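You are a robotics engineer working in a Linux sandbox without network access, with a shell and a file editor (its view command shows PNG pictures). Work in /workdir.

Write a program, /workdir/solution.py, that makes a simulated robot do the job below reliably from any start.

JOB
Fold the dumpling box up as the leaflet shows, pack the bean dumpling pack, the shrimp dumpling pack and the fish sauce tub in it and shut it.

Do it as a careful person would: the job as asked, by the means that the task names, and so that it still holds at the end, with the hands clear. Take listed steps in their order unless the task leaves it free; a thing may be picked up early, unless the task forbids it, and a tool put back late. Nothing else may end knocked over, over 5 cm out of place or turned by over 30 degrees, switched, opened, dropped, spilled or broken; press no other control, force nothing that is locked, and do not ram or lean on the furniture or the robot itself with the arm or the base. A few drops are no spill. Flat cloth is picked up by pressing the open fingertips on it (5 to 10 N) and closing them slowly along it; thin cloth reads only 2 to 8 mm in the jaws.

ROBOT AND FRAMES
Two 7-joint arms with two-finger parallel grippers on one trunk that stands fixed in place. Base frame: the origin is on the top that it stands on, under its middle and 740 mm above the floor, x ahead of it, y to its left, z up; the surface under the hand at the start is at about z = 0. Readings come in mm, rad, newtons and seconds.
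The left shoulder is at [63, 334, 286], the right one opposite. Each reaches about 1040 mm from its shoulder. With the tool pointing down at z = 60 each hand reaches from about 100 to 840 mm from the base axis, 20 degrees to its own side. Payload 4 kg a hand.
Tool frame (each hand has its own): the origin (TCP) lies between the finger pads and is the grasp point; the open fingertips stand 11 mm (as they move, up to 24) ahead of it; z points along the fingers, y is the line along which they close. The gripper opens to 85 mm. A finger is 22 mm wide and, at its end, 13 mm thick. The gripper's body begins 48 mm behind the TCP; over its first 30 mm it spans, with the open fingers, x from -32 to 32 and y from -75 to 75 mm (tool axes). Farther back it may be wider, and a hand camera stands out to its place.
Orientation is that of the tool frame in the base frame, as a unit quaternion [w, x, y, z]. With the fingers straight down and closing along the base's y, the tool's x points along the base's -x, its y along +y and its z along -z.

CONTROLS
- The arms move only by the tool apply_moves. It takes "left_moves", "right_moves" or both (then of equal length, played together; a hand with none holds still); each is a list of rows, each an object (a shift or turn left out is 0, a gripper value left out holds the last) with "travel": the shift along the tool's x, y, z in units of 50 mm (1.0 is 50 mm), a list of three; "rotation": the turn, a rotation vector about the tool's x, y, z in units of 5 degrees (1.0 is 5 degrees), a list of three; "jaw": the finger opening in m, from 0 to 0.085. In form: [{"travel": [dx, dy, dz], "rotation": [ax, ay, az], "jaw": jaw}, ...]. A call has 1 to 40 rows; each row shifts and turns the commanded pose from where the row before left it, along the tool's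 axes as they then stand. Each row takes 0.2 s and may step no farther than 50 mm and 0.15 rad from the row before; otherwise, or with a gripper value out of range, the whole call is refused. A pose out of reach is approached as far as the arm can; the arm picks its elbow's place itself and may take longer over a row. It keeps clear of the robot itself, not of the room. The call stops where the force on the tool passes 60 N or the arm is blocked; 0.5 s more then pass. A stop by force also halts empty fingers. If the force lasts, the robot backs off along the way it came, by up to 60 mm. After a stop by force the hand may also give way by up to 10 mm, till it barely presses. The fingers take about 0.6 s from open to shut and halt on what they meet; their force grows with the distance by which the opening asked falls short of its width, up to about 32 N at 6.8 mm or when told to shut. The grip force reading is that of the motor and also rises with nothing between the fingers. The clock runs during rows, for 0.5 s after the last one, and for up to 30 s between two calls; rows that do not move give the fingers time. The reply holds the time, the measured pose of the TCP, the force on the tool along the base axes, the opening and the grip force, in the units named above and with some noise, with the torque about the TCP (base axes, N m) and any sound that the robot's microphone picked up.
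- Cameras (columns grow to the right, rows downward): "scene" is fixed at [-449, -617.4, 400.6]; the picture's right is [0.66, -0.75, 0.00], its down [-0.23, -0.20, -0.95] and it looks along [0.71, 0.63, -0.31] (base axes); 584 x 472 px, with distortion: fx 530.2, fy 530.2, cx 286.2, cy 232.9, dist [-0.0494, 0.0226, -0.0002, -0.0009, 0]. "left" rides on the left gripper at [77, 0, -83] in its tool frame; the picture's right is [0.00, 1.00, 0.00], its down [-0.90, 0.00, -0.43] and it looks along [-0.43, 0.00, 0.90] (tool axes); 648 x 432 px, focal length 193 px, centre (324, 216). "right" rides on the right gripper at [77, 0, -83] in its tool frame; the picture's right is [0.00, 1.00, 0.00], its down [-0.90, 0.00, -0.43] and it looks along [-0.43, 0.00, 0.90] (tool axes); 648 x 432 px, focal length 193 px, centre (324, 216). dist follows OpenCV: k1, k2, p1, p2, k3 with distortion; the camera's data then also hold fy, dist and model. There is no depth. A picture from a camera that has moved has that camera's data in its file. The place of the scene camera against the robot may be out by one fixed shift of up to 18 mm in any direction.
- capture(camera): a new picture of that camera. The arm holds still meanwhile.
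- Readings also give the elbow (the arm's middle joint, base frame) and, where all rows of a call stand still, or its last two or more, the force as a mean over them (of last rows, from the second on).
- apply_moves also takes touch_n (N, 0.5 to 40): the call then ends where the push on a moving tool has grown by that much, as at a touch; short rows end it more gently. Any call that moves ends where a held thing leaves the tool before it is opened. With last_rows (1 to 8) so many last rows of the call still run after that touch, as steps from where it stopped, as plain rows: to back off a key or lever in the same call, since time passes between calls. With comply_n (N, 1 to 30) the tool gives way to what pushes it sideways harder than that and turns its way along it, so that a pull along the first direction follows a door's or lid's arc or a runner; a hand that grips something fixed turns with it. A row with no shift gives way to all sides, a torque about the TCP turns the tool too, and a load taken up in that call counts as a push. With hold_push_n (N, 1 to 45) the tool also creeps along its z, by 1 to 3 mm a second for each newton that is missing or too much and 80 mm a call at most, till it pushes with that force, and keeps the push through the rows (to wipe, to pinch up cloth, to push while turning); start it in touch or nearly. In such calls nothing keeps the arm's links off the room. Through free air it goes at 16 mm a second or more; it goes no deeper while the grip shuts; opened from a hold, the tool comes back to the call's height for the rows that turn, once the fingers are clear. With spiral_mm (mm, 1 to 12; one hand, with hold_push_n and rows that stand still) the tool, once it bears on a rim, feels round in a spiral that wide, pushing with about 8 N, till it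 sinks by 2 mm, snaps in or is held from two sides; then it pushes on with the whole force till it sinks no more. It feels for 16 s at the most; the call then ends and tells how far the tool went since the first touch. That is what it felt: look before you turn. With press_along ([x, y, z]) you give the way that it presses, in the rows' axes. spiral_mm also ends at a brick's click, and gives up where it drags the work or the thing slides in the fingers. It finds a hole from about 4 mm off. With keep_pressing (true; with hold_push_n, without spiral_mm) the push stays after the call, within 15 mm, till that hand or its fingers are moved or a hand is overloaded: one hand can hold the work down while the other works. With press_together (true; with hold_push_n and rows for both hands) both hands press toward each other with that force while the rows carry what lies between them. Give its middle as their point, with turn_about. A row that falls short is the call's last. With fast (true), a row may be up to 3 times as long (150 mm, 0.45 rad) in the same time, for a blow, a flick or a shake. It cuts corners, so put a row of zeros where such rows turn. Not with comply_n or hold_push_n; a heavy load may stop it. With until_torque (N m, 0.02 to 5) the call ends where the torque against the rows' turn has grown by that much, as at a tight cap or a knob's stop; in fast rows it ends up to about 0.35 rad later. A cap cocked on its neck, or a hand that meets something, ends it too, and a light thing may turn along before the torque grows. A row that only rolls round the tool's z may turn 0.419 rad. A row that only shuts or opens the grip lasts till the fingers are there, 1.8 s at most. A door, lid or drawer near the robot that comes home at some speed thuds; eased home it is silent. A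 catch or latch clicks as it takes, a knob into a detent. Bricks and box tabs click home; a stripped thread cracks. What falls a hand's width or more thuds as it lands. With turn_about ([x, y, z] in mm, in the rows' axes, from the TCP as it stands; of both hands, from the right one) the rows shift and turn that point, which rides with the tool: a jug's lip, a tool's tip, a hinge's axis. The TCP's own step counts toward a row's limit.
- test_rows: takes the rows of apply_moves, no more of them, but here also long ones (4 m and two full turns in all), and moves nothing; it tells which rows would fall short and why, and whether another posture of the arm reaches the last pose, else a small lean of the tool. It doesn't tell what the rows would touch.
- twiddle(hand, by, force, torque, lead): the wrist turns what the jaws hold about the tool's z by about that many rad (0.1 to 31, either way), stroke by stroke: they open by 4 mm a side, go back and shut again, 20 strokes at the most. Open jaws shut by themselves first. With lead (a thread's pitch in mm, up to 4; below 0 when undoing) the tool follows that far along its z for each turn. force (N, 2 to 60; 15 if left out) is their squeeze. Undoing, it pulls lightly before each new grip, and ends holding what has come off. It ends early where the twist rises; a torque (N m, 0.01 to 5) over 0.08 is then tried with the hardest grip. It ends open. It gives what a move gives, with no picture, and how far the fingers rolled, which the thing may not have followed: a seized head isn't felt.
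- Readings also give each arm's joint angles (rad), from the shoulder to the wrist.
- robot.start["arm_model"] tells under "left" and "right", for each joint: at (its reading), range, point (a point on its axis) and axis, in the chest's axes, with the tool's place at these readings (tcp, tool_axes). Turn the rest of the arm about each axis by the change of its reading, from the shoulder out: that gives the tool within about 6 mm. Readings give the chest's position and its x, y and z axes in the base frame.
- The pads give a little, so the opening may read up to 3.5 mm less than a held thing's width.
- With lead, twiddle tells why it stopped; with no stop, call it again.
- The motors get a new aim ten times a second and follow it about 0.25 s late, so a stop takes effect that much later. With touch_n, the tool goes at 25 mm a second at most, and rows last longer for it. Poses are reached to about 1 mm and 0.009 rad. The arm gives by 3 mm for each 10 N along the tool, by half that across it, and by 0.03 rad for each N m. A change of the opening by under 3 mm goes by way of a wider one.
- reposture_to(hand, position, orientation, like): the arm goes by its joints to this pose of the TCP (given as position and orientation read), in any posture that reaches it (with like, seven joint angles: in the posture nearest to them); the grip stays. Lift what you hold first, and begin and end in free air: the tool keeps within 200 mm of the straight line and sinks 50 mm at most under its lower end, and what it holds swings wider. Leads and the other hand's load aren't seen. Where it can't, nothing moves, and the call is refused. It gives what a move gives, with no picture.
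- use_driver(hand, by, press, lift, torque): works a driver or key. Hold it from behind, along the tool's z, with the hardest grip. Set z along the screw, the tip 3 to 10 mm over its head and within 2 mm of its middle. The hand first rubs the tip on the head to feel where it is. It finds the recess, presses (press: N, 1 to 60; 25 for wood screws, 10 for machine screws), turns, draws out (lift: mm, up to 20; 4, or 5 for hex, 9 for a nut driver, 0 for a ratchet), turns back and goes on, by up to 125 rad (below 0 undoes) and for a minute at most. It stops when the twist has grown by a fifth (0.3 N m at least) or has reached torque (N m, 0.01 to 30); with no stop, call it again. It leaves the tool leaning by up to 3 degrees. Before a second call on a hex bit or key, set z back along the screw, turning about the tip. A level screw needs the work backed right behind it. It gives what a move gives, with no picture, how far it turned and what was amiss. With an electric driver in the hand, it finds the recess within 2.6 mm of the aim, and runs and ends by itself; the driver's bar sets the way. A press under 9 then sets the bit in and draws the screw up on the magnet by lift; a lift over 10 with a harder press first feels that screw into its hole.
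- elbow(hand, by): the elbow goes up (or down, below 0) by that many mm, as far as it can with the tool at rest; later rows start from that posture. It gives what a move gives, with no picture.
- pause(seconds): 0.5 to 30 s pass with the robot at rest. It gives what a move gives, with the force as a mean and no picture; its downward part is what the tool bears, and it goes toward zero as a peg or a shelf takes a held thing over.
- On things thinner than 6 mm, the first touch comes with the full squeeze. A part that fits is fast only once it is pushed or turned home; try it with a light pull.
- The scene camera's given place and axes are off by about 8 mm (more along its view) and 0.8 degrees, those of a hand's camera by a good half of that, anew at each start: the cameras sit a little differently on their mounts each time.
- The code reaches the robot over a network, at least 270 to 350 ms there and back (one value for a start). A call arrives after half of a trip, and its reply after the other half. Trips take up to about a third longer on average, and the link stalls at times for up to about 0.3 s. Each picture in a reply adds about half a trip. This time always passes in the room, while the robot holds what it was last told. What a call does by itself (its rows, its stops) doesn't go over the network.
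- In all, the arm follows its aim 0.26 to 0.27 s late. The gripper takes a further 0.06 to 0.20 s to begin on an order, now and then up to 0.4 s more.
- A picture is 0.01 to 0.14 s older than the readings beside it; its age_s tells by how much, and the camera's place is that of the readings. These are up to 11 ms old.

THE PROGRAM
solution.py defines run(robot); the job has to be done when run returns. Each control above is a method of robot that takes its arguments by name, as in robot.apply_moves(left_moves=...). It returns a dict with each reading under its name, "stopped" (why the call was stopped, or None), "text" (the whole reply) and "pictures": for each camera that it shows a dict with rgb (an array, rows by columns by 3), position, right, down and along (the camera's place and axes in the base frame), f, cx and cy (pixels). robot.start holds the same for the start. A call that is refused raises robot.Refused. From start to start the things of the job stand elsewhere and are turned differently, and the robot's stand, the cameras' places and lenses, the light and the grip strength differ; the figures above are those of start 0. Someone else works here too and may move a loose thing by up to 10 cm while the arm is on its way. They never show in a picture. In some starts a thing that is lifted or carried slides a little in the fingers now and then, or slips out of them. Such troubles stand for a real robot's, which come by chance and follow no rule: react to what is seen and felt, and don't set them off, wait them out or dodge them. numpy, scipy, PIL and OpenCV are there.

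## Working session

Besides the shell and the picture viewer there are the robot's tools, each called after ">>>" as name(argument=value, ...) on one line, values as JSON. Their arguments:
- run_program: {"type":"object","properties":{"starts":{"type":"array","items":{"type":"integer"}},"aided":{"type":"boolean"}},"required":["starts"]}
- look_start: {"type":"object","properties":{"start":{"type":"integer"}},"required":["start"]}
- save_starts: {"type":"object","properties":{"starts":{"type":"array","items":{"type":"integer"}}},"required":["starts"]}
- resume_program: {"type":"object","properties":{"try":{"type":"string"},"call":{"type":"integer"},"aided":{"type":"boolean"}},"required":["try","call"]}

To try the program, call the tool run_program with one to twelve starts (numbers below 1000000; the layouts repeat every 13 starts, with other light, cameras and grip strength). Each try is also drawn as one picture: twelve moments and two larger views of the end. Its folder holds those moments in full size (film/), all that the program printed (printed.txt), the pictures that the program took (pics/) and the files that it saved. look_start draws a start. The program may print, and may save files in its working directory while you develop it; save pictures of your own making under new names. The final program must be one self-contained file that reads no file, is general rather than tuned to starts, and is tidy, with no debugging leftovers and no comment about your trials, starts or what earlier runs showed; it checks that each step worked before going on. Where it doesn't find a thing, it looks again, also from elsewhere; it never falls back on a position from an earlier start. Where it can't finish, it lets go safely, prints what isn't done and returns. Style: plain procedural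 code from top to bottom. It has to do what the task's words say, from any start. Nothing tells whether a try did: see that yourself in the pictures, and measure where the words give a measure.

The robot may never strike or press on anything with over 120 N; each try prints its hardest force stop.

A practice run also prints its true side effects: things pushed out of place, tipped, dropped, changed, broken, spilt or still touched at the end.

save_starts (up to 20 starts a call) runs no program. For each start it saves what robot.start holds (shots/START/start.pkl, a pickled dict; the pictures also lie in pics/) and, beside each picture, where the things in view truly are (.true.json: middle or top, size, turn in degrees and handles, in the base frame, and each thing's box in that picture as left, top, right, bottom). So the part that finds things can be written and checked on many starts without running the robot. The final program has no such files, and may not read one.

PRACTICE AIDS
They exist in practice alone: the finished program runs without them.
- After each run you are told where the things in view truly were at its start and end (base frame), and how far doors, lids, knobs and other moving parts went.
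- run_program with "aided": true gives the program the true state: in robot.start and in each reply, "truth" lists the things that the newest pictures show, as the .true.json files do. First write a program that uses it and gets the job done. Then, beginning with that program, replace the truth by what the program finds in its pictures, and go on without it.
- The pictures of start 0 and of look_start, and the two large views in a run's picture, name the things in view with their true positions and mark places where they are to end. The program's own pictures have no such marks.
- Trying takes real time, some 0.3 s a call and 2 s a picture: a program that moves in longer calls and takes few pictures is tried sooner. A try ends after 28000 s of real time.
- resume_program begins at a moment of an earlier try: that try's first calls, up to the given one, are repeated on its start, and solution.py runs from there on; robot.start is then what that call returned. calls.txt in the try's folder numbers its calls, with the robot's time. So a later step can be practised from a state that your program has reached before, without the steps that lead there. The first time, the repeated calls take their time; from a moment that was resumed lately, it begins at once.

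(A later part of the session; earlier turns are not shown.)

>>> run_program(starts=[200,201,202,203,204,205,206,207,208,209,210,211])

```text
start 200: the program ran to its end; ended at 794 s after 319 calls; force stops 0; side effects: none; picture: runs/068_start200/film.png
truly, at the start (base frame, mm): dumpling box middle [178.0, 130.0, 1.0], turned -75.0 degrees; bean dumpling pack middle [21.0, -162.0, 9.0], turned 168.0 degrees; dumpling box inside top [181.0, 131.0, 2.0], turned -75.0 degrees; shrimp dumpling pack middle [146.0, -169.0, 9.0], turned 118.0 degrees; fish sauce tub middle [162.0, -319.0, 9.0], turned 122.0 degrees; leaflet middle [379.0, -280.0, 133.0], turned -95.0 degrees; dumpling box right lid wing middle [373.0, 76.0, 1.0], turned to 0.0 degrees (shut 90.0, open 0.0); dumpling box right back ear middle [288.0, 49.0, 1.0], turned to 0.0 degrees (shut 90.0, open 0.0); dumpling box lid middle [346.0, 176.0, 1.0], turned to -0.0 degrees (shut 90.0, open 0.0); dumpling box back wall middle [262.0, 153.0, 1.0], turned to -0.0 degrees (shut 90.0, open 0.0); dumpling box tuck flap middle [426.0, 197.0, 1.0], turned to -0.0 degrees (shut 90.0, open 0.0); dumpling box right outer wall middle [209.0, 14.0, 1.0], turned to -0.0 degrees (shut 90.0, open 0.0); dumpling box right wall top middle [218.0, -21.0, 1.0], turned to 0.0 degrees (shut 90.0, open 0.0); dumpling box right inner wall middle [228.0, -55.0, 1.0], turned to 0.0 degrees (shut 90.0, open 0.0); dumpling box left lid wing middle [319.0, 275.0, 1.0], turned to 0.0 degrees (shut 90.0, open 0.0); dumpling box left back ear middle [233.0, 256.0, 1.0], turned to 0.0 degrees (shut 90.0, open 0.0)
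truly, at the end (base frame, mm): dumpling box left wall top middle [440.0, 432.0, 69.0], turned to 89.6 degrees (shut 90.0, open 0.0); dumpling box lid middle [445.0, 348.0, 68.0], turned to 92.0 degrees (shut 90.0, open 0.0); dumpling box left lid wing middle [443.0, 423.0, 43.0], turned to 95.7 degrees (shut 90.0, open 0.0); dumpling box tuck flap middle [392.0, 347.0, 37.0], turned to 87.5 degrees (shut 90.0, open 0.0); dumpling box front wall middle [389.0, 347.0, 35.0], turned to 90.0 degrees (shut 90.0, open 0.0); dumpling box left inner wall middle [440.0, 429.0, 36.0], turned to 89.8 degrees (shut 90.0, open 0.0); dumpling box left outer wall middle [440.0, 434.0, 35.0], turned to 89.6 degrees (shut 90.0, open 0.0); dumpling box right wall top middle [444.0, 264.0, 69.0], turned to 88.9 degrees (shut 90.0, open 0.0); dumpling box back wall middle [496.0, 349.0, 35.0], turned to 88.9 degrees (shut 90.0, open 0.0); dumpling box right lid wing middle [446.0, 273.0, 43.0], turned to 95.7 degrees (shut 90.0, open 0.0); dumpling box right inner wall middle [444.0, 267.0, 36.0], turned to 90.5 degrees (shut 90.0, open 0.0); dumpling box right outer wall middle [444.0, 262.0, 35.0], turned to 89.6 degrees (shut 90.0, open 0.0)
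truly, parts that move: dumpling box right lid wing turns from 90 (shut) to 0 (open) degrees: 0 at the start, 0 to 172 on the way, 95.7 at the end; dumpling box right back ear turns from 90 (shut) to 0 (open) degrees: 0 at the start, 0 to 172 on the way, 89.5 at the end; dumpling box lid turns from 90 (shut) to 0 (open) degrees: -0 at the start, -1.4 to 92 on the way, 92 at the end; dumpling box back wall turns from 90 (shut) to 0 (open) degrees: -0 at the start, -0.1 to 90.1 on the way, 88.9 at the end; dumpling box tuck flap turns from 90 (shut) to 0 (open) degrees: -0 at the start, -0 to 113.5 on the way, 87.5 at the end; dumpling box right outer wall turns from 90 (shut) to 0 (open) degrees: -0 at the start, -0 to 90.4 on the way, 89.6 at the end; dumpling box right wall top turns from 90 (shut) to 0 (open) degrees: 0 at the start, 0 to 103 on the way, 88.9 at the end; dumpling box right inner wall turns from 90 (shut) to 0 (open) degrees: 0 at the start, 0 to 106 on the way, 90.5 at the end
The box is folded, packed and shut.

start 201: the program ran to its end; ended at 830 s after 337 calls; force stops 0; side effects: none; picture: runs/068_start201/film.png
truly, at the start (base frame, mm): dumpling box middle [188.0, 171.0, 1.0], turned -80.0 degrees; bean dumpling pack middle [177.0, -291.0, 9.0], turned 169.0 degrees; dumpling box inside top [192.0, 172.0, 2.0], turned -80.0 degrees; shrimp dumpling pack middle [179.0, -102.0, 9.0], turned 48.0 degrees; fish sauce tub middle [183.0, -201.0, 9.0], turned 3.0 degrees; leaflet middle [380.0, -281.0, 133.0], turned -92.0 degrees; dumpling box tuck flap middle [441.0, 215.0, 1.0], turned to -0.0 degrees (shut 90.0, open 0.0); dumpling box lid middle [359.0, 201.0, 1.0], turned to -0.0 degrees (shut 90.0,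 open 0.0); dumpling box right lid wing middle [377.0, 99.0, 1.0], turned to 0.0 degrees (shut 90.0, open 0.0); dumpling box left lid wing middle [342.0, 302.0, 1.0], turned to 0.0 degrees (shut 90.0, open 0.0); dumpling box back wall middle [274.0, 186.0, 1.0], turned to -0.0 degrees (shut 90.0, open 0.0); dumpling box right back ear middle [290.0, 80.0, 1.0], turned to 0.0 degrees (shut 90.0, open 0.0); dumpling box left back ear middle [254.0, 291.0, 1.0], turned to 0.0 degrees (shut 90.0, open 0.0); dumpling box right outer wall middle [208.0, 53.0, 1.0], turned to -0.0 degrees (shut 90.0, open 0.0); dumpling box right inner wall middle [220.0, -18.0, 1.0], turned to 0.0 degrees (shut 90.0, open 0.0); dumpling box right wall top middle [214.0, 17.0, 1.0], turned to 0.0 degrees (shut 90.0, open 0.0)
truly, at the end (base frame, mm): dumpling box left wall top middle [441.0, 428.0, 69.0], turned to 92.9 degrees (shut 90.0, open 0.0); dumpling box lid middle [444.0, 344.0, 69.0], turned to 90.4 degrees (shut 90.0, open 0.0); dumpling box left lid wing middle [442.0, 418.0, 43.0], turned to 99.1 degrees (shut 90.0, open 0.0); dumpling box tuck flap middle [392.0, 343.0, 37.0], turned to 89.2 degrees (shut 90.0, open 0.0); dumpling box front wall middle [390.0, 343.0, 35.0], turned to 90.3 degrees (shut 90.0, open 0.0); dumpling box left inner wall middle [441.0, 425.0, 35.0], turned to 86.5 degrees (shut 90.0, open 0.0); dumpling box left outer wall middle [441.0, 430.0, 35.0], turned to 89.6 degrees (shut 90.0, open 0.0); dumpling box right wall top middle [445.0, 260.0, 69.0], turned to 87.9 degrees (shut 90.0, open 0.0); dumpling box back wall middle [497.0, 345.0, 35.0], turned to 90.0 degrees (shut 90.0, open 0.0); dumpling box right lid wing middle [446.0, 269.0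, 43.0], turned to 95.9 degrees (shut 90.0, open 0.0); dumpling box right inner wall middle [445.0, 263.0, 36.0], turned to 91.5 degrees (shut 90.0, open 0.0); dumpling box right outer wall middle [445.0, 258.0, 35.0], turned to 89.6 degrees (shut 90.0, open 0.0)
truly, parts that move: dumpling box tuck flap turns from 90 (shut) to 0 (open) degrees: -0 at the start, -0 to 113.2 on the way, 89.2 at the end; dumpling box lid turns from 90 (shut) to 0 (open) degrees: -0 at the start, -2.3 to 90.4 on the way, 90.4 at the end; dumpling box right lid wing turns from 90 (shut) to 0 (open) degrees: 0 at the start, 0 to 172 on the way, 95.9 at the end; dumpling box left lid wing turns from 90 (shut) to 0 (open) degrees: 0 at the start, 0 to 172 on the way, 99.1 at the end; dumpling box back wall turns from 90 (shut) to 0 (open) degrees: -0 at the start, -0.1 to 90.8 on the way, 90 at the end; dumpling box right back ear turns from 90 (shut) to 0 (open) degrees: 0 at the start, 0 to 172 on the way, 89.5 at the end; dumpling box left back ear turns from 90 (shut) to 0 (open) degrees: 0 at the start, 0 to 172 on the way, 89.5 at the end; dumpling box right outer wall turns from 90 (shut) to 0 (open) degrees: -0 at the start, -0.1 to 90.4 on the way, 89.6 at the end
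The box is folded, packed and shut.

start 202: the program ran to its end; ended at 827 s after 345 calls; force stops 0; side effects: none; picture: runs/068_start202/film.png
truly, at the start (base frame, mm): dumpling box middle [93.0, 166.0, 1.0], turned -87.0 degrees; bean dumpling pack middle [34.0, -218.0, 9.0], turned 121.0 degrees; dumpling box inside top [97.0, 166.0, 2.0], turned -87.0 degrees; shrimp dumpling pack middle [172.0, -230.0, 9.0], turned -20.0 degrees; fish sauce tub middle [198.0, -25.0, 9.0], turned -121.0 degrees; leaflet middle [355.0, -297.0, 133.0], turned -93.0 degrees; dumpling box tuck flap middle [350.0, 180.0, 1.0], turned to -0.0 degrees (shut 90.0, open 0.0); dumpling box lid middle [267.0, 175.0, 1.0], turned to -0.0 degrees (shut 90.0, open 0.0); dumpling box left lid wing middle [262.0, 278.0, 1.0], turned to 0.0 degrees (shut 90.0, open 0.0); dumpling box right lid wing middle [273.0, 72.0, 1.0], turned to 0.0 degrees (shut 90.0, open 0.0); dumpling box back wall middle [181.0, 171.0, 1.0], turned to -0.0 degrees (shut 90.0, open 0.0); dumpling box left back ear middle [173.0, 277.0, 1.0], turned to 0.0 degrees (shut 90.0, open 0.0); dumpling box right back ear middle [185.0, 64.0, 1.0], turned to 0.0 degrees (shut 90.0, open 0.0); dumpling box left outer wall middle [87.0, 286.0, 1.0], turned to -0.0 degrees (shut 90.0, open 0.0); dumpling box left inner wall middle [83.0, 358.0, 1.0], turned to 0.0 degrees (shut 90.0, open 0.0); dumpling box right outer wall middle [100.0, 46.0, 1.0], turned to -0.0 degrees (shut 90.0, open 0.0)
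truly, at the end (base frame, mm): dumpling box left wall top middle [438.0, 430.0, 69.0], turned to 89.7 degrees (shut 90.0, open 0.0); dumpling box lid middle [444.0, 346.0, 69.0], turned to 92.1 degrees (shut 90.0, open 0.0); dumpling box left lid wing middle [442.0, 420.0, 43.0], turned to 98.5 degrees (shut 90.0, open 0.0); dumpling box tuck flap middle [391.0, 345.0, 37.0], turned to 87.4 degrees (shut 90.0, open 0.0); dumpling box front wall middle [388.0, 345.0, 35.0], turned to 90.7 degrees (shut 90.0, open 0.0); dumpling box left inner wall middle [439.0, 427.0, 36.0], turned to 89.7 degrees (shut 90.0, open 0.0); dumpling box left outer wall middle [438.0, 432.0, 35.0], turned to 89.6 degrees (shut 90.0, open 0.0); dumpling box right wall top middle [443.0, 263.0, 69.0], turned to 88.1 degrees (shut 90.0, open 0.0); dumpling box back wall middle [495.0, 348.0, 35.0], turned to 88.3 degrees (shut 90.0, open 0.0); dumpling box right lid wing middle [446.0, 271.0, 43.0], turned to 95.3 degrees (shut 90.0, open 0.0); dumpling box right inner wall middle [443.0, 266.0, 36.0], turned to 91.3 degrees (shut 90.0, open 0.0); dumpling box right outer wall middle [443.0, 260.0, 35.0], turned to 89.6 degrees (shut 90.0, open 0.0)
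truly, parts that move: dumpling box tuck flap turns from 90 (shut) to 0 (open) degrees: -0 at the start, -0 to 113.2 on the way, 87.4 at the end; dumpling box lid turns from 90 (shut) to 0 (open) degrees: -0 at the start, -2.6 to 92.1 on the way, 92.1 at the end; dumpling box left lid wing turns from 90 (shut) to 0 (open) degrees: 0 at the start, 0 to 172 on the way, 98.5 at the end; dumpling box right lid wing turns from 90 (shut) to 0 (open) degrees: 0 at the start, 0 to 172 on the way, 95.3 at the end; dumpling box back wall turns from 90 (shut) to 0 (open) degrees: -0 at the start, -0.1 to 90.1 on the way, 88.3 at the end; dumpling box left back ear turns from 90 (shut) to 0 (open) degrees: 0 at the start, 0 to 172 on the way, 89.5 at the end; dumpling box right back ear turns from 90 (shut) to 0 (open) degrees: 0 at the start, 0 to 172 on the way, 89.5 at the end; dumpling box left outer wall turns from 90 (shut) to 0 (open) degrees: -0 at the start, -0.1 to 90.4 on the way, 89.6 at the end
The box is folded, packed and shut.

start 203: the program ran to its end; ended at 820 s after 336 calls; force stops 0; side effects: none; picture: runs/068_start203/film.png
truly, at the start (base frame, mm): dumpling box middle [74.0, 175.0, 1.0], turned -97.0 degrees; bean dumpling pack middle [161.0, -211.0, 9.0], turned 97.0 degrees; dumpling box inside top [78.0, 174.0, 2.0], turned -97.0 degrees; shrimp dumpling pack middle [18.0, -190.0, 9.0], turned 109.0 degrees; fish sauce tub middle [140.0, -99.0, 9.0], turned 84.0 degrees; dumpling box tuck flap middle [329.0, 142.0, 1.0], turned to -0.0 degrees (shut 90.0, open 0.0); leaflet middle [387.0, -250.0, 133.0], turned -93.0 degrees; dumpling box lid middle [247.0, 153.0, 1.0], turned to -0.0 degrees (shut 90.0, open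 0.0); dumpling box left lid wing middle [260.0, 255.0, 1.0], turned to 0.0 degrees (shut 90.0, open 0.0); dumpling box right lid wing middle [234.0, 50.0, 1.0], turned to 0.0 degrees (shut 90.0, open 0.0); dumpling box back wall middle [161.0, 164.0, 1.0], turned to -0.0 degrees (shut 90.0, open 0.0); dumpling box left back ear middle [173.0, 270.0, 1.0], turned to 0.0 degrees (shut 90.0, open 0.0); dumpling box right back ear middle [146.0, 58.0, 1.0], turned to 0.0 degrees (shut 90.0, open 0.0)
truly, at the end (base frame, mm): dumpling box left wall top middle [439.0, 430.0, 69.0], turned to 91.9 degrees (shut 90.0, open 0.0); dumpling box lid middle [443.0, 347.0, 69.0], turned to 90.1 degrees (shut 90.0, open 0.0); dumpling box left lid wing middle [440.0, 420.0, 44.0], turned to 98.8 degrees (shut 90.0, open 0.0); dumpling box tuck flap middle [391.0, 345.0, 38.0], turned to 89.5 degrees (shut 90.0, open 0.0); dumpling box front wall middle [389.0, 345.0, 35.0], turned to 89.7 degrees (shut 90.0, open 0.0); dumpling box left inner wall middle [439.0, 427.0, 35.0], turned to 87.5 degrees (shut 90.0, open 0.0); dumpling box left outer wall middle [439.0, 433.0, 35.0], turned to 89.6 degrees (shut 90.0, open 0.0); dumpling box right wall top middle [445.0, 263.0, 69.0], turned to 87.9 degrees (shut 90.0, open 0.0); dumpling box back wall middle [496.0, 349.0, 35.0], turned to 90.0 degrees (shut 90.0, open 0.0); dumpling box right lid wing middle [446.0, 272.0, 43.0], turned to 95.5 degrees (shut 90.0, open 0.0); dumpling box right inner wall middle [445.0, 266.0, 36.0], turned to 91.5 degrees (shut 90.0, open 0.0); dumpling box right outer wall middle [445.0, 261.0, 35.0], turned to 89.6 degrees (shut 90.0, open 0.0); leaflet middle [387.0, -250.0, 133.0], turned -93.0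 degrees
truly, parts that move: dumpling box tuck flap turns from 90 (shut) to 0 (open) degrees: -0 at the start, -0 to 113.2 on the way, 89.5 at the end; dumpling box lid turns from 90 (shut) to 0 (open) degrees: -0 at the start, -1.3 to 90.1 on the way, 90.1 at the end; dumpling box left lid wing turns from 90 (shut) to 0 (open) degrees: 0 at the start, 0 to 172 on the way, 98.8 at the end; dumpling box right lid wing turns from 90 (shut) to 0 (open) degrees: 0 at the start, 0 to 172 on the way, 95.5 at the end; dumpling box back wall turns from 90 (shut) to 0 (open) degrees: -0 at the start, -0 to 90.1 on the way, 90 at the end; dumpling box left back ear turns from 90 (shut) to 0 (open) degrees: 0 at the start, 0 to 172 on the way, 89.5 at the end; dumpling box right back ear turns from 90 (shut) to 0 (open) degrees: 0 at the start, 0 to 172 on the way, 89.5 at the end; dumpling box right inner wall turns from 90 (shut) to 0 (open) degrees: 0 at the start, 0 to 106.7 on the way, 91.5 at the end
The box is folded, packed and shut.

start 204: the program ran to its end; ended at 802 s after 327 calls; force stops 0; side effects: none; picture: runs/068_start204/film.png
truly, at the start (base frame, mm): dumpling box middle [150.0, 163.0, 1.0], turned -70.0 degrees; bean dumpling pack middle [8.0, -183.0, 9.0], turned -171.0 degrees; dumpling box inside top [154.0, 164.0, 2.0], turned -70.0 degrees; shrimp dumpling pack middle [190.0, -103.0, 9.0], turned 21.0 degrees; fish sauce tub middle [102.0, -209.0, 9.0], turned 138.0 degrees; leaflet middle [370.0, -218.0, 133.0], turned -92.0 degrees; dumpling box tuck flap middle [391.0, 252.0, 1.0], turned to -0.0 degrees (shut 90.0, open 0.0); dumpling box right lid wing middle [349.0, 126.0, 1.0], turned to 0.0 degrees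 (shut 90.0, open 0.0); dumpling box lid middle [313.0, 223.0, 1.0], turned to -0.0 degrees (shut 90.0, open 0.0); dumpling box right back ear middle [268.0, 92.0, 1.0], turned to 0.0 degrees (shut 90.0, open 0.0); dumpling box back wall middle [232.0, 193.0, 1.0], turned to -0.0 degrees (shut 90.0, open 0.0); dumpling box left lid wing middle [278.0, 320.0, 1.0], turned to 0.0 degrees (shut 90.0, open 0.0); dumpling box right inner wall middle [216.0, -17.0, 1.0], turned to 0.0 degrees (shut 90.0, open 0.0); dumpling box left back ear middle [194.0, 293.0, 1.0], turned to 0.0 degrees (shut 90.0, open 0.0); dumpling box right outer wall middle [191.0, 50.0, 1.0], turned to -0.0 degrees (shut 90.0, open 0.0); dumpling box right wall top middle [204.0, 16.0, 1.0], turned to 0.0 degrees (shut 90.0, open 0.0)
truly, at the end (base frame, mm): dumpling box middle [441.0, 345.0, 1.0], turned -88.0 degrees; dumpling box left wall top middle [438.0, 428.0, 69.0], turned to 90.7 degrees (shut 90.0, open 0.0); dumpling box lid middle [443.0, 345.0, 69.0], turned to 91.5 degrees (shut 90.0, open 0.0); dumpling box left lid wing middle [440.0, 419.0, 43.0], turned to 95.7 degrees (shut 90.0, open 0.0); dumpling box tuck flap middle [390.0, 343.0, 38.0], turned to 88.0 degrees (shut 90.0, open 0.0); dumpling box front wall middle [387.0, 342.0, 35.0], turned to 90.1 degrees (shut 90.0, open 0.0); dumpling box left inner wall middle [438.0, 425.0, 36.0], turned to 88.7 degrees (shut 90.0, open 0.0); dumpling box left outer wall middle [438.0, 430.0, 35.0], turned to 89.6 degrees (shut 90.0, open 0.0); dumpling box right wall top middle [444.0, 261.0, 69.0], turned to 90.4 degrees (shut 90.0, open 0.0); dumpling box back wall middle [495.0, 347.0, 35.0], turned to 88.8 degrees (shut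 90.0, open 0.0); dumpling box right lid wing middle [446.0, 271.0, 43.0], turned to 99.2 degrees (shut 90.0, open 0.0); dumpling box right inner wall middle [444.0, 264.0, 36.0], turned to 88.9 degrees (shut 90.0, open 0.0); dumpling box right outer wall middle [444.0, 259.0, 35.0], turned to 89.6 degrees (shut 90.0, open 0.0); leaflet middle [370.0, -218.0, 133.0], turned -92.0 degrees
truly, parts that move: dumpling box tuck flap turns from 90 (shut) to 0 (open) degrees: -0 at the start, -0 to 113.1 on the way, 88 at the end; dumpling box right lid wing turns from 90 (shut) to 0 (open) degrees: 0 at the start, 0 to 172 on the way, 99.2 at the end; dumpling box lid turns from 90 (shut) to 0 (open) degrees: -0 at the start, -2.2 to 91.5 on the way, 91.5 at the end; dumpling box right back ear turns from 90 (shut) to 0 (open) degrees: 0 at the start, 0 to 172 on the way, 89.5 at the end; dumpling box back wall turns from 90 (shut) to 0 (open) degrees: -0 at the start, -0.1 to 90.1 on the way, 88.8 at the end; dumpling box left lid wing turns from 90 (shut) to 0 (open) degrees: 0 at the start, 0 to 172 on the way, 95.7 at the end; dumpling box right inner wall turns from 90 (shut) to 0 (open) degrees: 0 at the start, 0 to 101.8 on the way, 88.9 at the end; dumpling box left back ear turns from 90 (shut) to 0 (open) degrees: 0 at the start, 0 to 172 on the way, 89.5 at the end
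The box is folded, packed and shut.

start 205: the program ran to its end; ended at 789 s after 327 calls; force stops 0; side effects: none; picture: runs/068_start205/film.png
truly, at the start (base frame, mm): dumpling box middle [143.0, 151.0, 1.0], turned -105.0 degrees; bean dumpling pack middle [27.0, -220.0, 9.0], turned -80.0 degrees; dumpling box inside top [147.0, 150.0, 2.0], turned -105.0 degrees; shrimp dumpling pack middle [147.0, -188.0, 9.0], turned 92.0 degrees; fish sauce tub middle [236.0, -163.0, 9.0], turned 120.0 degrees; leaflet middle [397.0, -276.0, 133.0], turned -90.0 degrees; dumpling box tuck flap middle [392.0, 85.0, 1.0], turned to -0.0 degrees (shut 90.0, open 0.0); dumpling box lid middle [311.0, 106.0, 1.0], turned to -0.0 degrees (shut 90.0, open 0.0); dumpling box left lid wing middle [339.0, 206.0, 1.0], turned to 0.0 degrees (shut 90.0, open 0.0); dumpling box right lid wing middle [285.0, 7.0, 1.0], turned to 0.0 degrees (shut 90.0, open 0.0); dumpling box back wall middle [228.0, 129.0, 1.0], turned to -0.0 degrees (shut 90.0, open 0.0); dumpling box left back ear middle [254.0, 232.0, 1.0], turned to 0.0 degrees (shut 90.0, open 0.0); dumpling box right back ear middle [199.0, 26.0, 1.0], turned to 0.0 degrees (shut 90.0, open 0.0); dumpling box left outer wall middle [175.0, 267.0, 1.0], turned to -0.0 degrees (shut 90.0, open 0.0); dumpling box right outer wall middle [112.0, 36.0, 1.0], turned to -0.0 degrees (shut 90.0, open 0.0); dumpling box left wall top middle [184.0, 302.0, 1.0], turned to 0.0 degrees (shut 90.0, open 0.0)
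truly, at the end (base frame, mm): dumpling box left wall top middle [437.0, 429.0, 69.0], turned to 90.9 degrees (shut 90.0, open 0.0); dumpling box lid middle [443.0, 345.0, 69.0], turned to 91.2 degrees (shut 90.0, open 0.0); dumpling box left lid wing middle [440.0, 420.0, 44.0], turned to 95.3 degrees (shut 90.0, open 0.0); dumpling box tuck flap middle [390.0, 343.0, 39.0], turned to 88.3 degrees (shut 90.0, open 0.0); dumpling box front wall middle [387.0, 343.0, 35.0], turned to 90.6 degrees (shut 90.0, open 0.0); dumpling box left inner wall middle [437.0, 426.0, 36.0], turned to 88.5 degrees (shut 90.0, open 0.0); dumpling box left outer wall middle [437.0, 431.0, 35.0], turned to 89.6 degrees (shut 90.0, open 0.0); dumpling box right wall top middle [444.0, 261.0, 69.0], turned to 88.9 degrees (shut 90.0, open 0.0); dumpling box back wall middle [495.0, 347.0, 35.0], turned to 88.4 degrees (shut 90.0, open 0.0); dumpling box right lid wing middle [446.0, 270.0, 44.0], turned to 95.4 degrees (shut 90.0, open 0.0); dumpling box right inner wall middle [443.0, 264.0, 36.0], turned to 90.5 degrees (shut 90.0, open 0.0); dumpling box right outer wall middle [444.0, 259.0, 35.0], turned to 89.6 degrees (shut 90.0, open 0.0)
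truly, parts that move: dumpling box tuck flap turns from 90 (shut) to 0 (open) degrees: -0 at the start, -0 to 113.7 on the way, 88.3 at the end; dumpling box lid turns from 90 (shut) to 0 (open) degrees: -0 at the start, -2.7 to 91.2 on the way, 91.2 at the end; dumpling box left lid wing turns from 90 (shut) to 0 (open) degrees: 0 at the start, 0 to 172 on the way, 95.3 at the end; dumpling box right lid wing turns from 90 (shut) to 0 (open) degrees: 0 at the start, 0 to 172 on the way, 95.4 at the end; dumpling box back wall turns from 90 (shut) to 0 (open) degrees: -0 at the start, -0.1 to 90.1 on the way, 88.4 at the end; dumpling box left back ear turns from 90 (shut) to 0 (open) degrees: 0 at the start, 0 to 172 on the way, 89.5 at the end; dumpling box right back ear turns from 90 (shut) to 0 (open) degrees: 0 at the start, 0 to 172 on the way, 89.5 at the end; dumpling box left outer wall turns from 90 (shut) to 0 (open) degrees: -0 at the start, -0.2 to 90.4 on the way, 89.6 at the end
The box is folded, packed and shut.

start 206: the program ran to its end; ended at 799 s after 327 calls; force stops 0; side effects: none; picture: runs/068_start206/film.png
truly, at the start (base frame, mm): dumpling box middle [188.0, 205.0, 1.0], turned -79.0 degrees; bean dumpling pack middle [66.0, -217.0, 9.0], turned 157.0 degrees; dumpling box inside top [192.0, 206.0, 2.0], turned -79.0 degrees; shrimp dumpling pack middle [113.0, -58.0, 9.0], turned 48.0 degrees; fish sauce tub middle [206.0, -122.0, 9.0], turned 9.0 degrees; leaflet middle [394.0, -143.0, 133.0], turned -91.0 degrees; dumpling box left lid wing middle [340.0, 339.0, 1.0], turned to 0.0 degrees (shut 90.0, open 0.0); dumpling box tuck flap middle [441.0, 253.0, 1.0], turned to -0.0 degrees (shut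 90.0, open 0.0); dumpling box lid middle [359.0, 238.0, 1.0], turned to -0.0 degrees (shut 90.0, open 0.0); dumpling box left back ear middle [252.0, 326.0, 1.0], turned to 0.0 degrees (shut 90.0, open 0.0); dumpling box back wall middle [274.0, 221.0, 1.0], turned to -0.0 degrees (shut 90.0, open 0.0); dumpling box right lid wing middle [379.0, 137.0, 1.0], turned to 0.0 degrees (shut 90.0, open 0.0); dumpling box right inner wall middle [225.0, 16.0, 1.0], turned to 0.0 degrees (shut 90.0, open 0.0); dumpling box right wall top middle [218.0, 51.0, 1.0], turned to 0.0 degrees (shut 90.0, open 0.0); dumpling box right back ear middle [293.0, 116.0, 1.0], turned to 0.0 degrees (shut 90.0, open 0.0); dumpling box left outer wall middle [166.0, 323.0, 1.0], turned to -0.0 degrees (shut 90.0, open 0.0)
truly, at the end (base frame, mm): dumpling box left wall top middle [437.0, 429.0, 69.0], turned to 90.3 degrees (shut 90.0, open 0.0); dumpling box lid middle [443.0, 346.0, 69.0], turned to 91.6 degrees (shut 90.0, open 0.0); dumpling box left lid wing middle [440.0, 421.0, 43.0], turned to 95.3 degrees (shut 90.0, open 0.0); dumpling box tuck flap middle [390.0, 344.0, 38.0], turned to 87.9 degrees (shut 90.0, open 0.0); dumpling box front wall middle [387.0, 344.0, 35.0], turned to 90.5 degrees (shut 90.0, open 0.0); dumpling box left inner wall middle [437.0, 426.0, 36.0], turned to 89.1 degrees (shut 90.0, open 0.0); dumpling box left outer wall middle [437.0, 432.0, 35.0], turned to 89.6 degrees (shut 90.0, open 0.0); dumpling box right wall top middle [443.0, 262.0, 69.0], turned to 90.7 degrees (shut 90.0, open 0.0); dumpling box back wall middle [495.0, 348.0, 35.0], turned to 88.5 degrees (shut 90.0, open 0.0); dumpling box right lid wing middle [445.0, 271.0, 43.0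], turned to 95.6 degrees (shut 90.0, open 0.0); dumpling box right inner wall middle [443.0, 265.0, 36.0], turned to 88.7 degrees (shut 90.0, open 0.0); dumpling box right outer wall middle [443.0, 260.0, 35.0], turned to 89.6 degrees (shut 90.0, open 0.0); leaflet middle [394.0, -143.0, 133.0], turned -91.0 degrees
truly, parts that move: dumpling box left lid wing turns from 90 (shut) to 0 (open) degrees: 0 at the start, 0 to 172 on the way, 95.3 at the end; dumpling box tuck flap turns from 90 (shut) to 0 (open) degrees: -0 at the start, -0 to 113.5 on the way, 87.9 at the end; dumpling box lid turns from 90 (shut) to 0 (open) degrees: -0 at the start, -2.3 to 91.6 on the way, 91.6 at the end; dumpling box left back ear turns from 90 (shut) to 0 (open) degrees: 0 at the start, 0 to 172 on the way, 89.5 at the end; dumpling box back wall turns from 90 (shut) to 0 (open) degrees: -0 at the start, -0.1 to 90.9 on the way, 88.5 at the end; dumpling box right lid wing turns from 90 (shut) to 0 (open) degrees: 0 at the start, 0 to 172 on the way, 95.6 at the end; dumpling box right inner wall turns from 90 (shut) to 0 (open) degrees: 0 at the start, 0 to 98.8 on the way, 88.7 at the end; dumpling box right wall top turns from 90 (shut) to 0 (open) degrees: 0 at the start, 0 to 103 on the way, 90.7 at the end
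The box is folded, packed and shut.

start 207: the program ran to its end; ended at 790 s after 325 calls; force stops 0; side effects: none; picture: runs/068_start207/film.png
truly, at the start (base frame, mm): dumpling box middle [103.0, 153.0, 1.0], turned -83.0 degrees; bean dumpling pack middle [156.0, -285.0, 9.0], turned -176.0 degrees; dumpling box inside top [107.0, 154.0, 2.0], turned -83.0 degrees; shrimp dumpling pack middle [110.0, -155.0, 9.0], turned -179.0 degrees; fish sauce tub middle [203.0, -127.0, 9.0], turned 0.0 degrees; leaflet middle [387.0, -228.0, 133.0], turned -89.0 degrees; dumpling box right lid wing middle [289.0, 73.0, 1.0], turned to 0.0 degrees (shut 90.0, open 0.0); dumpling box tuck flap middle [358.0, 186.0, 1.0], turned to -0.0 degrees (shut 90.0, open 0.0); dumpling box lid middle [276.0, 175.0, 1.0], turned to -0.0 degrees (shut 90.0, open 0.0); dumpling box right back ear middle [202.0, 58.0, 1.0], turned to 0.0 degrees (shut 90.0, open 0.0); dumpling box back wall middle [190.0, 164.0, 1.0], turned to -0.0 degrees (shut 90.0, open 0.0); dumpling box left lid wing middle [263.0, 277.0, 1.0], turned to 0.0 degrees (shut 90.0, open 0.0); dumpling box right outer wall middle [118.0, 34.0, 1.0], turned to -0.0 degrees (shut 90.0, open 0.0); dumpling box right wall top middle [123.0, -2.0, 1.0], turned to 0.0 degrees (shut 90.0, open 0.0); dumpling box right inner wall middle [127.0, -37.0, 1.0], turned to 0.0 degrees (shut 90.0, open 0.0); dumpling box left back ear middle [175.0, 270.0, 1.0], turned to 0.0 degrees (shut 90.0, open 0.0)
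truly, at the end (base frame, mm): dumpling box left wall top middle [441.0, 435.0, 69.0], turned to 91.5 degrees (shut 90.0, open 0.0); dumpling box lid middle [444.0, 351.0, 69.0], turned to 90.4 degrees (shut 90.0, open 0.0); dumpling box left lid wing middle [442.0, 425.0, 43.0], turned to 98.7 degrees (shut 90.0, open 0.0); dumpling box tuck flap middle [392.0, 350.0, 37.0], turned to 89.3 degrees (shut 90.0, open 0.0); dumpling box front wall middle [390.0, 350.0, 35.0], turned to 90.3 degrees (shut 90.0, open 0.0); dumpling box left inner wall middle [441.0, 432.0, 35.0], turned to 87.9 degrees (shut 90.0, open 0.0); dumpling box left outer wall middle [441.0, 437.0, 35.0], turned to 89.6 degrees (shut 90.0, open 0.0); dumpling box right wall top middle [445.0, 267.0, 69.0], turned to 89.5 degrees (shut 90.0, open 0.0); dumpling box back wall middle [497.0, 352.0, 35.0], turned to 90.0 degrees (shut 90.0, open 0.0); dumpling box right lid wing middle [446.0, 276.0, 43.0], turned to 95.7 degrees (shut 90.0, open 0.0); dumpling box right inner wall middle [445.0, 270.0, 36.0], turned to 89.9 degrees (shut 90.0, open 0.0); dumpling box right outer wall middle [445.0, 265.0, 35.0], turned to 89.6 degrees (shut 90.0, open 0.0); leaflet middle [387.0, -228.0, 133.0], turned -89.0 degrees
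truly, parts that move: dumpling box right lid wing turns from 90 (shut) to 0 (open) degrees: 0 at the start, 0 to 172 on the way, 95.7 at the end; dumpling box tuck flap turns from 90 (shut) to 0 (open) degrees: -0 at the start, -0 to 113.2 on the way, 89.3 at the end; dumpling box lid turns from 90 (shut) to 0 (open) degrees: -0 at the start, -1.3 to 90.4 on the way, 90.4 at the end; dumpling box right back ear turns from 90 (shut) to 0 (open) degrees: 0 at the start, 0 to 172 on the way, 89.5 at the end; dumpling box back wall turns from 90 (shut) to 0 (open) degrees: -0 at the start, -0 to 90.1 on the way, 90 at the end; dumpling box left lid wing turns from 90 (shut) to 0 (open) degrees: 0 at the start, 0 to 172 on the way, 98.7 at the end; dumpling box right outer wall turns from 90 (shut) to 0 (open) degrees: -0 at the start, -0.2 to 90.4 on the way, 89.6 at the end; dumpling box right wall top turns from 90 (shut) to 0 (open) degrees: 0 at the start, 0 to 103.2 on the way, 89.5 at the end
The box is folded, packed and shut.

start 208: the program ran to its end; ended at 792 s after 334 calls; force stops 0; side effects: none; picture: runs/068_start208/film.png
truly, at the start (base frame, mm): dumpling box middle [168.0, 161.0, 1.0], turned -90.0 degrees; bean dumpling pack middle [183.0, -280.0, 9.0], turned 75.0 degrees; dumpling box inside top [172.0, 161.0, 2.0], turned -90.0 degrees; shrimp dumpling pack middle [122.0, -185.0, 9.0], turned 179.0 degrees; fish sauce tub middle [15.0, -201.0, 9.0], turned -102.0 degrees; leaflet middle [391.0, -229.0, 133.0], turned -89.0 degrees; dumpling box right lid wing middle [342.0, 58.0, 1.0], turned to 0.0 degrees (shut 90.0, open 0.0); dumpling box right back ear middle [254.0, 54.0, 1.0], turned to 0.0 degrees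 (shut 90.0, open 0.0); dumpling box lid middle [341.0, 161.0, 1.0], turned to -0.0 degrees (shut 90.0, open 0.0); dumpling box tuck flap middle [425.0, 162.0, 1.0], turned to -0.0 degrees (shut 90.0, open 0.0); dumpling box back wall middle [255.0, 161.0, 1.0], turned to -0.0 degrees (shut 90.0, open 0.0); dumpling box right outer wall middle [168.0, 41.0, 1.0], turned to -0.0 degrees (shut 90.0, open 0.0); dumpling box right wall top middle [168.0, 4.0, 1.0], turned to 0.0 degrees (shut 90.0, open 0.0); dumpling box right inner wall middle [168.0, -32.0, 1.0], turned to 0.0 degrees (shut 90.0, open 0.0); dumpling box left lid wing middle [342.0, 264.0, 1.0], turned to 0.0 degrees (shut 90.0, open 0.0); dumpling box left back ear middle [253.0, 268.0, 1.0], turned to 0.0 degrees (shut 90.0, open 0.0)
truly, at the end (base frame, mm): dumpling box left wall top middle [441.0, 431.0, 69.0], turned to 89.8 degrees (shut 90.0, open 0.0); dumpling box lid middle [445.0, 348.0, 69.0], turned to 91.1 degrees (shut 90.0, open 0.0); dumpling box left lid wing middle [443.0, 421.0, 44.0], turned to 98.5 degrees (shut 90.0, open 0.0); dumpling box tuck flap middle [392.0, 347.0, 38.0], turned to 88.5 degrees (shut 90.0, open 0.0); dumpling box front wall middle [389.0, 347.0, 35.0], turned to 90.1 degrees (shut 90.0, open 0.0); dumpling box left inner wall middle [441.0, 429.0, 36.0], turned to 89.6 degrees (shut 90.0, open 0.0); dumpling box left outer wall middle [441.0, 434.0, 35.0], turned to 89.6 degrees (shut 90.0, open 0.0); dumpling box right wall top middle [444.0, 264.0, 69.0], turned to 88.6 degrees (shut 90.0, open 0.0); dumpling box back wall middle [497.0, 349.0, 35.0], turned to 89.0 degrees (shut 90.0, open 0.0); dumpling box right lid wing middle [446.0, 273.0,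 43.0], turned to 95.4 degrees (shut 90.0, open 0.0); dumpling box right inner wall middle [444.0, 267.0, 36.0], turned to 90.8 degrees (shut 90.0, open 0.0); dumpling box right outer wall middle [444.0, 262.0, 35.0], turned to 89.6 degrees (shut 90.0, open 0.0); leaflet middle [391.0, -229.0, 133.0], turned -89.0 degrees
truly, parts that move: dumpling box right lid wing turns from 90 (shut) to 0 (open) degrees: 0 at the start, 0 to 172 on the way, 95.4 at the end; dumpling box right back ear turns from 90 (shut) to 0 (open) degrees: 0 at the start, 0 to 172 on the way, 89.5 at the end; dumpling box lid turns from 90 (shut) to 0 (open) degrees: -0 at the start, -2.1 to 91.1 on the way, 91.1 at the end; dumpling box tuck flap turns from 90 (shut) to 0 (open) degrees: -0 at the start, -0 to 113.2 on the way, 88.5 at the end; dumpling box back wall turns from 90 (shut) to 0 (open) degrees: -0 at the start, -0 to 90.1 on the way, 89 at the end; dumpling box right outer wall turns from 90 (shut) to 0 (open) degrees: -0 at the start, -0 to 90.4 on the way, 89.6 at the end; dumpling box right wall top turns from 90 (shut) to 0 (open) degrees: 0 at the start, 0 to 102.9 on the way, 88.6 at the end; dumpling box right inner wall turns from 90 (shut) to 0 (open) degrees: 0 at the start, 0 to 105 on the way, 90.8 at the end
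The box is folded, packed and shut.

start 209: the program ran to its end; ended at 853 s after 345 calls; force stops 0; side effects: none; picture: runs/068_start209/film.png
truly, at the start (base frame, mm): dumpling box middle [123.0, 165.0, 1.0], turned -99.0 degrees; bean dumpling pack middle [178.0, -255.0, 9.0], turned 60.0 degrees; dumpling box inside top [127.0, 164.0, 2.0], turned -99.0 degrees; shrimp dumpling pack middle [78.0, -226.0, 9.0], turned 120.0 degrees; fish sauce tub middle [164.0, -104.0, 9.0], turned -105.0 degrees; dumpling box tuck flap middle [377.0, 126.0, 1.0], turned to -0.0 degrees (shut 90.0, open 0.0); leaflet middle [355.0, -289.0, 133.0], turned -95.0 degrees; dumpling box lid middle [295.0, 138.0, 1.0], turned to -0.0 degrees (shut 90.0, open 0.0); dumpling box left lid wing middle [311.0, 240.0, 1.0], turned to 0.0 degrees (shut 90.0, open 0.0); dumpling box right lid wing middle [280.0, 36.0, 1.0], turned to 0.0 degrees (shut 90.0, open 0.0); dumpling box back wall middle [209.0, 151.0, 1.0], turned to -0.0 degrees (shut 90.0, open 0.0); dumpling box left back ear middle [224.0, 258.0, 1.0], turned to 0.0 degrees (shut 90.0, open 0.0); dumpling box right back ear middle [191.0, 46.0, 1.0], turned to 0.0 degrees (shut 90.0, open 0.0); dumpling box left outer wall middle [141.0, 283.0, 1.0], turned to -0.0 degrees (shut 90.0, open 0.0); dumpling box left wall top middle [147.0, 319.0, 1.0], turned to 0.0 degrees (shut 90.0, open 0.0); dumpling box right outer wall middle [105.0, 46.0, 1.0], turned to -0.0 degrees (shut 90.0, open 0.0)
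truly, at the end (base frame, mm): dumpling box left wall top middle [440.0, 432.0, 69.0], turned to 90.7 degrees (shut 90.0, open 0.0); dumpling box lid middle [444.0, 349.0, 69.0], turned to 91.1 degrees (shut 90.0, open 0.0); dumpling box left lid wing middle [442.0, 422.0, 43.0], turned to 98.8 degrees (shut 90.0, open 0.0); dumpling box tuck flap middle [392.0, 347.0, 38.0], turned to 88.5 degrees (shut 90.0, open 0.0); dumpling box front wall middle [389.0, 347.0, 35.0], turned to 90.3 degrees (shut 90.0, open 0.0); dumpling box left inner wall middle [440.0, 430.0, 36.0], turned to 88.6 degrees (shut 90.0, open 0.0); dumpling box left outer wall middle [440.0, 435.0, 35.0], turned to 89.6 degrees (shut 90.0, open 0.0); dumpling box right wall top middle [444.0, 265.0, 69.0], turned to 89.8 degrees (shut 90.0, open 0.0); dumpling box back wall middle [496.0, 350.0, 35.0], turned to 89.2 degrees (shut 90.0, open 0.0); dumpling box right lid wing middle [446.0, 274.0, 43.0], turned to 95.5 degrees (shut 90.0, open 0.0); dumpling box right inner wall middle [444.0, 268.0, 36.0], turned to 89.6 degrees (shut 90.0, open 0.0); dumpling box right outer wall middle [444.0, 263.0, 35.0], turned to 89.6 degrees (shut 90.0, open 0.0)
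truly, parts that move: dumpling box tuck flap turns from 90 (shut) to 0 (open) degrees: -0 at the start, -0 to 113.2 on the way, 88.5 at the end; dumpling box lid turns from 90 (shut) to 0 (open) degrees: -0 at the start, -2.2 to 91.1 on the way, 91.1 at the end; dumpling box left lid wing turns from 90 (shut) to 0 (open) degrees: 0 at the start, 0 to 172 on the way, 98.8 at the end; dumpling box right lid wing turns from 90 (shut) to 0 (open) degrees: 0 at the start, 0 to 172 on the way, 95.5 at the end; dumpling box back wall turns from 90 (shut) to 0 (open) degrees: -0 at the start, -0.1 to 90.1 on the way, 89.2 at the end; dumpling box left back ear turns from 90 (shut) to 0 (open) degrees: 0 at the start, 0 to 172 on the way, 89.5 at the end; dumpling box right back ear turns from 90 (shut) to 0 (open) degrees: 0 at the start, 0 to 172 on the way, 89.5 at the end; dumpling box left outer wall turns from 90 (shut) to 0 (open) degrees: -0 at the start, -0 to 90.4 on the way, 89.6 at the end
The box is folded, packed and shut.

start 210: the program ran to its end; ended at 847 s after 342 calls; force stops 0; side effects: none; picture: runs/068_start210/film.png
truly, at the start (base frame, mm): dumpling box middle [70.0, 164.0, 1.0], turned -109.0 degrees; bean dumpling pack middle [114.0, -64.0, 9.0], turned -71.0 degrees; shrimp dumpling pack middle [121.0, -166.0, 9.0], turned -157.0 degrees; fish sauce tub middle [9.0, -230.0, 9.0], turned -99.0 degrees; leaflet middle [343.0, -206.0, 133.0], turned -90.0 degrees; dumpling box left lid wing middle [268.0, 206.0, 1.0], turned to 0.0 degrees (shut 90.0, open 0.0); dumpling box tuck flap middle [314.0, 82.0, 1.0], turned to -0.0 degrees (shut 90.0, open 0.0); dumpling box lid middle [235.0, 109.0, 1.0], turned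 to -0.0 degrees (shut 90.0, open 0.0); dumpling box left back ear middle [186.0, 238.0, 1.0], turned to 0.0 degrees (shut 90.0, open 0.0); dumpling box back wall middle [153.0, 136.0, 1.0], turned to -0.0 degrees (shut 90.0, open 0.0); dumpling box right lid wing middle [203.0, 11.0, 1.0], turned to 0.0 degrees (shut 90.0, open 0.0); dumpling box right back ear middle [117.0, 35.0, 1.0], turned to 0.0 degrees (shut 90.0, open 0.0); dumpling box left outer wall middle [108.0, 278.0, 1.0], turned to -0.0 degrees (shut 90.0, open 0.0); dumpling box left wall top middle [120.0, 312.0, 1.0], turned to 0.0 degrees (shut 90.0, open 0.0); dumpling box left inner wall middle [131.0, 346.0, 1.0], turned to 0.0 degrees (shut 90.0, open 0.0); dumpling box right outer wall middle [32.0, 50.0, 1.0], turned to -0.0 degrees (shut 90.0, open 0.0)
truly, at the end (base frame, mm): dumpling box left wall top middle [391.0, 484.0, 69.0], turned to 89.3 degrees (shut 90.0, open 0.0); dumpling box lid middle [395.0, 400.0, 69.0], turned to 90.7 degrees (shut 90.0, open 0.0); dumpling box left lid wing middle [393.0, 475.0, 43.0], turned to 95.9 degrees (shut 90.0, open 0.0); dumpling box tuck flap middle [342.0, 399.0, 38.0], turned to 89.0 degrees (shut 90.0, open 0.0); dumpling box front wall middle [340.0, 399.0, 35.0], turned to 90.6 degrees (shut 90.0, open 0.0); dumpling box left inner wall middle [391.0, 481.0, 36.0], turned to 90.1 degrees (shut 90.0, open 0.0); dumpling box left outer wall middle [391.0, 486.0, 35.0], turned to 89.6 degrees (shut 90.0, open 0.0); dumpling box right wall top middle [395.0, 316.0, 69.0], turned to 89.4 degrees (shut 90.0, open 0.0); dumpling box back wall middle [447.0, 401.0, 35.0], turned to 89.5 degrees (shut 90.0, open 0.0); dumpling box right lid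 wing middle [396.0, 325.0, 43.0], turned to 96.2 degrees (shut 90.0, open 0.0); dumpling box right inner wall middle [395.0, 319.0, 36.0], turned to 89.9 degrees (shut 90.0, open 0.0); dumpling box right outer wall middle [395.0, 314.0, 35.0], turned to 89.6 degrees (shut 90.0, open 0.0); leaflet middle [343.0, -206.0, 133.0], turned -90.0 degrees
truly, parts that move: dumpling box left lid wing turns from 90 (shut) to 0 (open) degrees: 0 at the start, 0 to 172 on the way, 95.9 at the end; dumpling box tuck flap turns from 90 (shut) to 0 (open) degrees: -0 at the start, -0 to 113.3 on the way, 89 at the end; dumpling box lid turns from 90 (shut) to 0 (open) degrees: -0 at the start, -2.2 to 90.7 on the way, 90.7 at the end; dumpling box left back ear turns from 90 (shut) to 0 (open) degrees: 0 at the start, 0 to 172 on the way, 89.5 at the end; dumpling box back wall turns from 90 (shut) to 0 (open) degrees: -0 at the start, -0.1 to 90.1 on the way, 89.5 at the end; dumpling box right lid wing turns from 90 (shut) to 0 (open) degrees: 0 at the start, 0 to 172 on the way, 96.2 at the end; dumpling box right back ear turns from 90 (shut) to 0 (open) degrees: 0 at the start, 0 to 172 on the way, 89.5 at the end; dumpling box left outer wall turns from 90 (shut) to 0 (open) degrees: -0 at the start, -0.1 to 90.4 on the way, 89.6 at the end
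The box is folded, packed and shut.

start 211: the program ran to its end; ended at 956 s after 389 calls; force stops 0; side effects: none; picture: runs/068_start211/film.png
truly, at the start (base frame, mm): dumpling box middle [93.0, 164.0, 1.0], turned -108.0 degrees; bean dumpling pack middle [168.0, -77.0, 9.0], turned 36.0 degrees; dumpling box inside top [97.0, 163.0, 2.0], turned -108.0 degrees; shrimp dumpling pack middle [79.0, -206.0, 9.0], turned -174.0 degrees; fish sauce tub middle [215.0, 63.0, 11.0], turned 164.0 degrees; dumpling box tuck flap middle [337.0, 84.0, 1.0], turned to 0.0 degrees (shut 90.0, open 0.0); leaflet middle [371.0, -208.0, 133.0], turned -92.0 degrees; dumpling box right lid wing middle [227.0, 12.0, 1.0], turned to 0.0 degrees (shut 90.0, open 0.0); dumpling box lid middle [258.0, 110.0, 1.0], turned to 0.0 degrees (shut 90.0, open 0.0); dumpling box left lid wing middle [291.0, 208.0, 1.0], turned to 0.0 degrees (shut 90.0, open 0.0); dumpling box back wall middle [176.0, 137.0, 1.0], turned to -0.0 degrees (shut 90.0, open 0.0); dumpling box right back ear middle [141.0, 36.0, 1.0], turned to 0.0 degrees (shut 90.0, open 0.0); dumpling box left back ear middle [208.0, 239.0, 1.0], turned to 0.0 degrees (shut 90.0, open 0.0); dumpling box left inner wall middle [152.0, 347.0, 1.0], turned to 0.0 degrees (shut 90.0, open 0.0); dumpling box left wall top middle [141.0, 313.0, 1.0], turned to 0.0 degrees (shut 90.0, open 0.0); dumpling box left outer wall middle [130.0, 278.0, 1.0], turned to -0.0 degrees (shut 90.0, open 0.0)
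truly, at the end (base frame, mm): dumpling box left wall top middle [437.0, 427.0, 69.0], turned to 91.8 degrees (shut 90.0, open 0.0); dumpling box lid middle [443.0, 344.0, 69.0], turned to 90.7 degrees (shut 90.0, open 0.0); dumpling box left lid wing middle [439.0, 417.0, 44.0], turned to 98.7 degrees (shut 90.0, open 0.0); dumpling box tuck flap middle [390.0, 341.0, 38.0], turned to 88.9 degrees (shut 90.0, open 0.0); dumpling box front wall middle [387.0, 341.0, 35.0], turned to 90.0 degrees (shut 90.0, open 0.0); dumpling box left inner wall middle [437.0, 424.0, 35.0], turned to 87.6 degrees (shut 90.0, open 0.0); dumpling box left outer wall middle [437.0, 429.0, 35.0], turned to 89.6 degrees (shut 90.0, open 0.0); dumpling box right wall top middle [445.0, 260.0, 69.0], turned to 88.3 degrees (shut 90.0, open 0.0); dumpling box back wall middle [495.0, 346.0, 35.0], turned to 89.4 degrees (shut 90.0, open 0.0); dumpling box right lid wing middle [446.0, 269.0, 43.0], turned to 95.4 degrees (shut 90.0, open 0.0); dumpling box right inner wall middle [445.0, 263.0, 36.0], turned to 91.1 degrees (shut 90.0, open 0.0); dumpling box right outer wall middle [445.0, 258.0, 35.0], turned to 89.6 degrees (shut 90.0, open 0.0); leaflet middle [371.0, -208.0, 133.0], turned -92.0 degrees
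truly, parts that move: dumpling box tuck flap turns from 90 (shut) to 0 (open) degrees: 0 at the start, 0 to 113.2 on the way, 88.9 at the end; dumpling box right lid wing turns from 90 (shut) to 0 (open) degrees: 0 at the start, 0 to 172 on the way, 95.4 at the end; dumpling box lid turns from 90 (shut) to 0 (open) degrees: 0 at the start, -1.5 to 90.7 on the way, 90.7 at the end; dumpling box left lid wing turns from 90 (shut) to 0 (open) degrees: 0 at the start, 0 to 172 on the way, 98.7 at the end; dumpling box back wall turns from 90 (shut) to 0 (open) degrees: -0 at the start, -0.1 to 90.1 on the way, 89.4 at the end; dumpling box right back ear turns from 90 (shut) to 0 (open) degrees: 0 at the start, 0 to 172 on the way, 89.5 at the end; dumpling box left back ear turns from 90 (shut) to 0 (open) degrees: 0 at the start, 0 to 172 on the way, 89.5 at the end; dumpling box left inner wall turns from 90 (shut) to 0 (open) degrees: 0 at the start, 0 to 105.2 on the way, 87.6 at the end
The box is folded, packed and shut.
```

```bash
cd /workdir; ls runs/068_start200 runs/068_start200/pics runs/068_start200/film | head -80; head -5 runs/068_start200/calls.txt; grep -c . runs/068_start200/calls.txt; grep -n -i "held\|thud\|stop" runs/068_start2*/calls.txt | cut -c1-200 | head -60
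```

```text
runs/068_start200:
calls.txt
film
film.png
pics
printed.txt
solution.py

runs/068_start200/film:
00_0s.png
01_37s.png
02_82s.png
03_109s.png
04_141s.png
05_179s.png
06_255s.png
07_322s.png
08_407s.png
09_512s.png
10_706s.png
11_794s.png

runs/068_start200/pics:
000_left.json
000_left.png
000_right.json
000_right.png
000_scene.json
000_scene.png
008_left.json
008_left.png
011_left.json
011_left.png
013_left.json
013_left.png
021_left.json
021_left.png
023_left.json
023_left.png
038_left.json
038_left.png
053_left.json
053_left.png
082_left.json
082_left.png
083_right.json
083_right.png
114_left.json
114_left.png
122_left.json
122_left.png
163_left.json
163_left.png
213_left.json
213_left.png
239_left.json
239_left.png
245_left.json
245_left.png
247_left.json
247_left.png
261_left.json
261_left.png
265_left.json
265_left.png
268_left.json
268_left.png
283_left.json
283_left.png
287_left.json
287_left.png
289_left.json
289_left.png
303_left.json
303_left.png
305_left.json
305_left.png
323_left.json
323_left.png
340_right.json
1 2.2 s apply_moves
2 4.1 s apply_moves
3 11.3 s reposture_to
4 20.9 s reposture_to
5 22.6 s apply_moves
319
```

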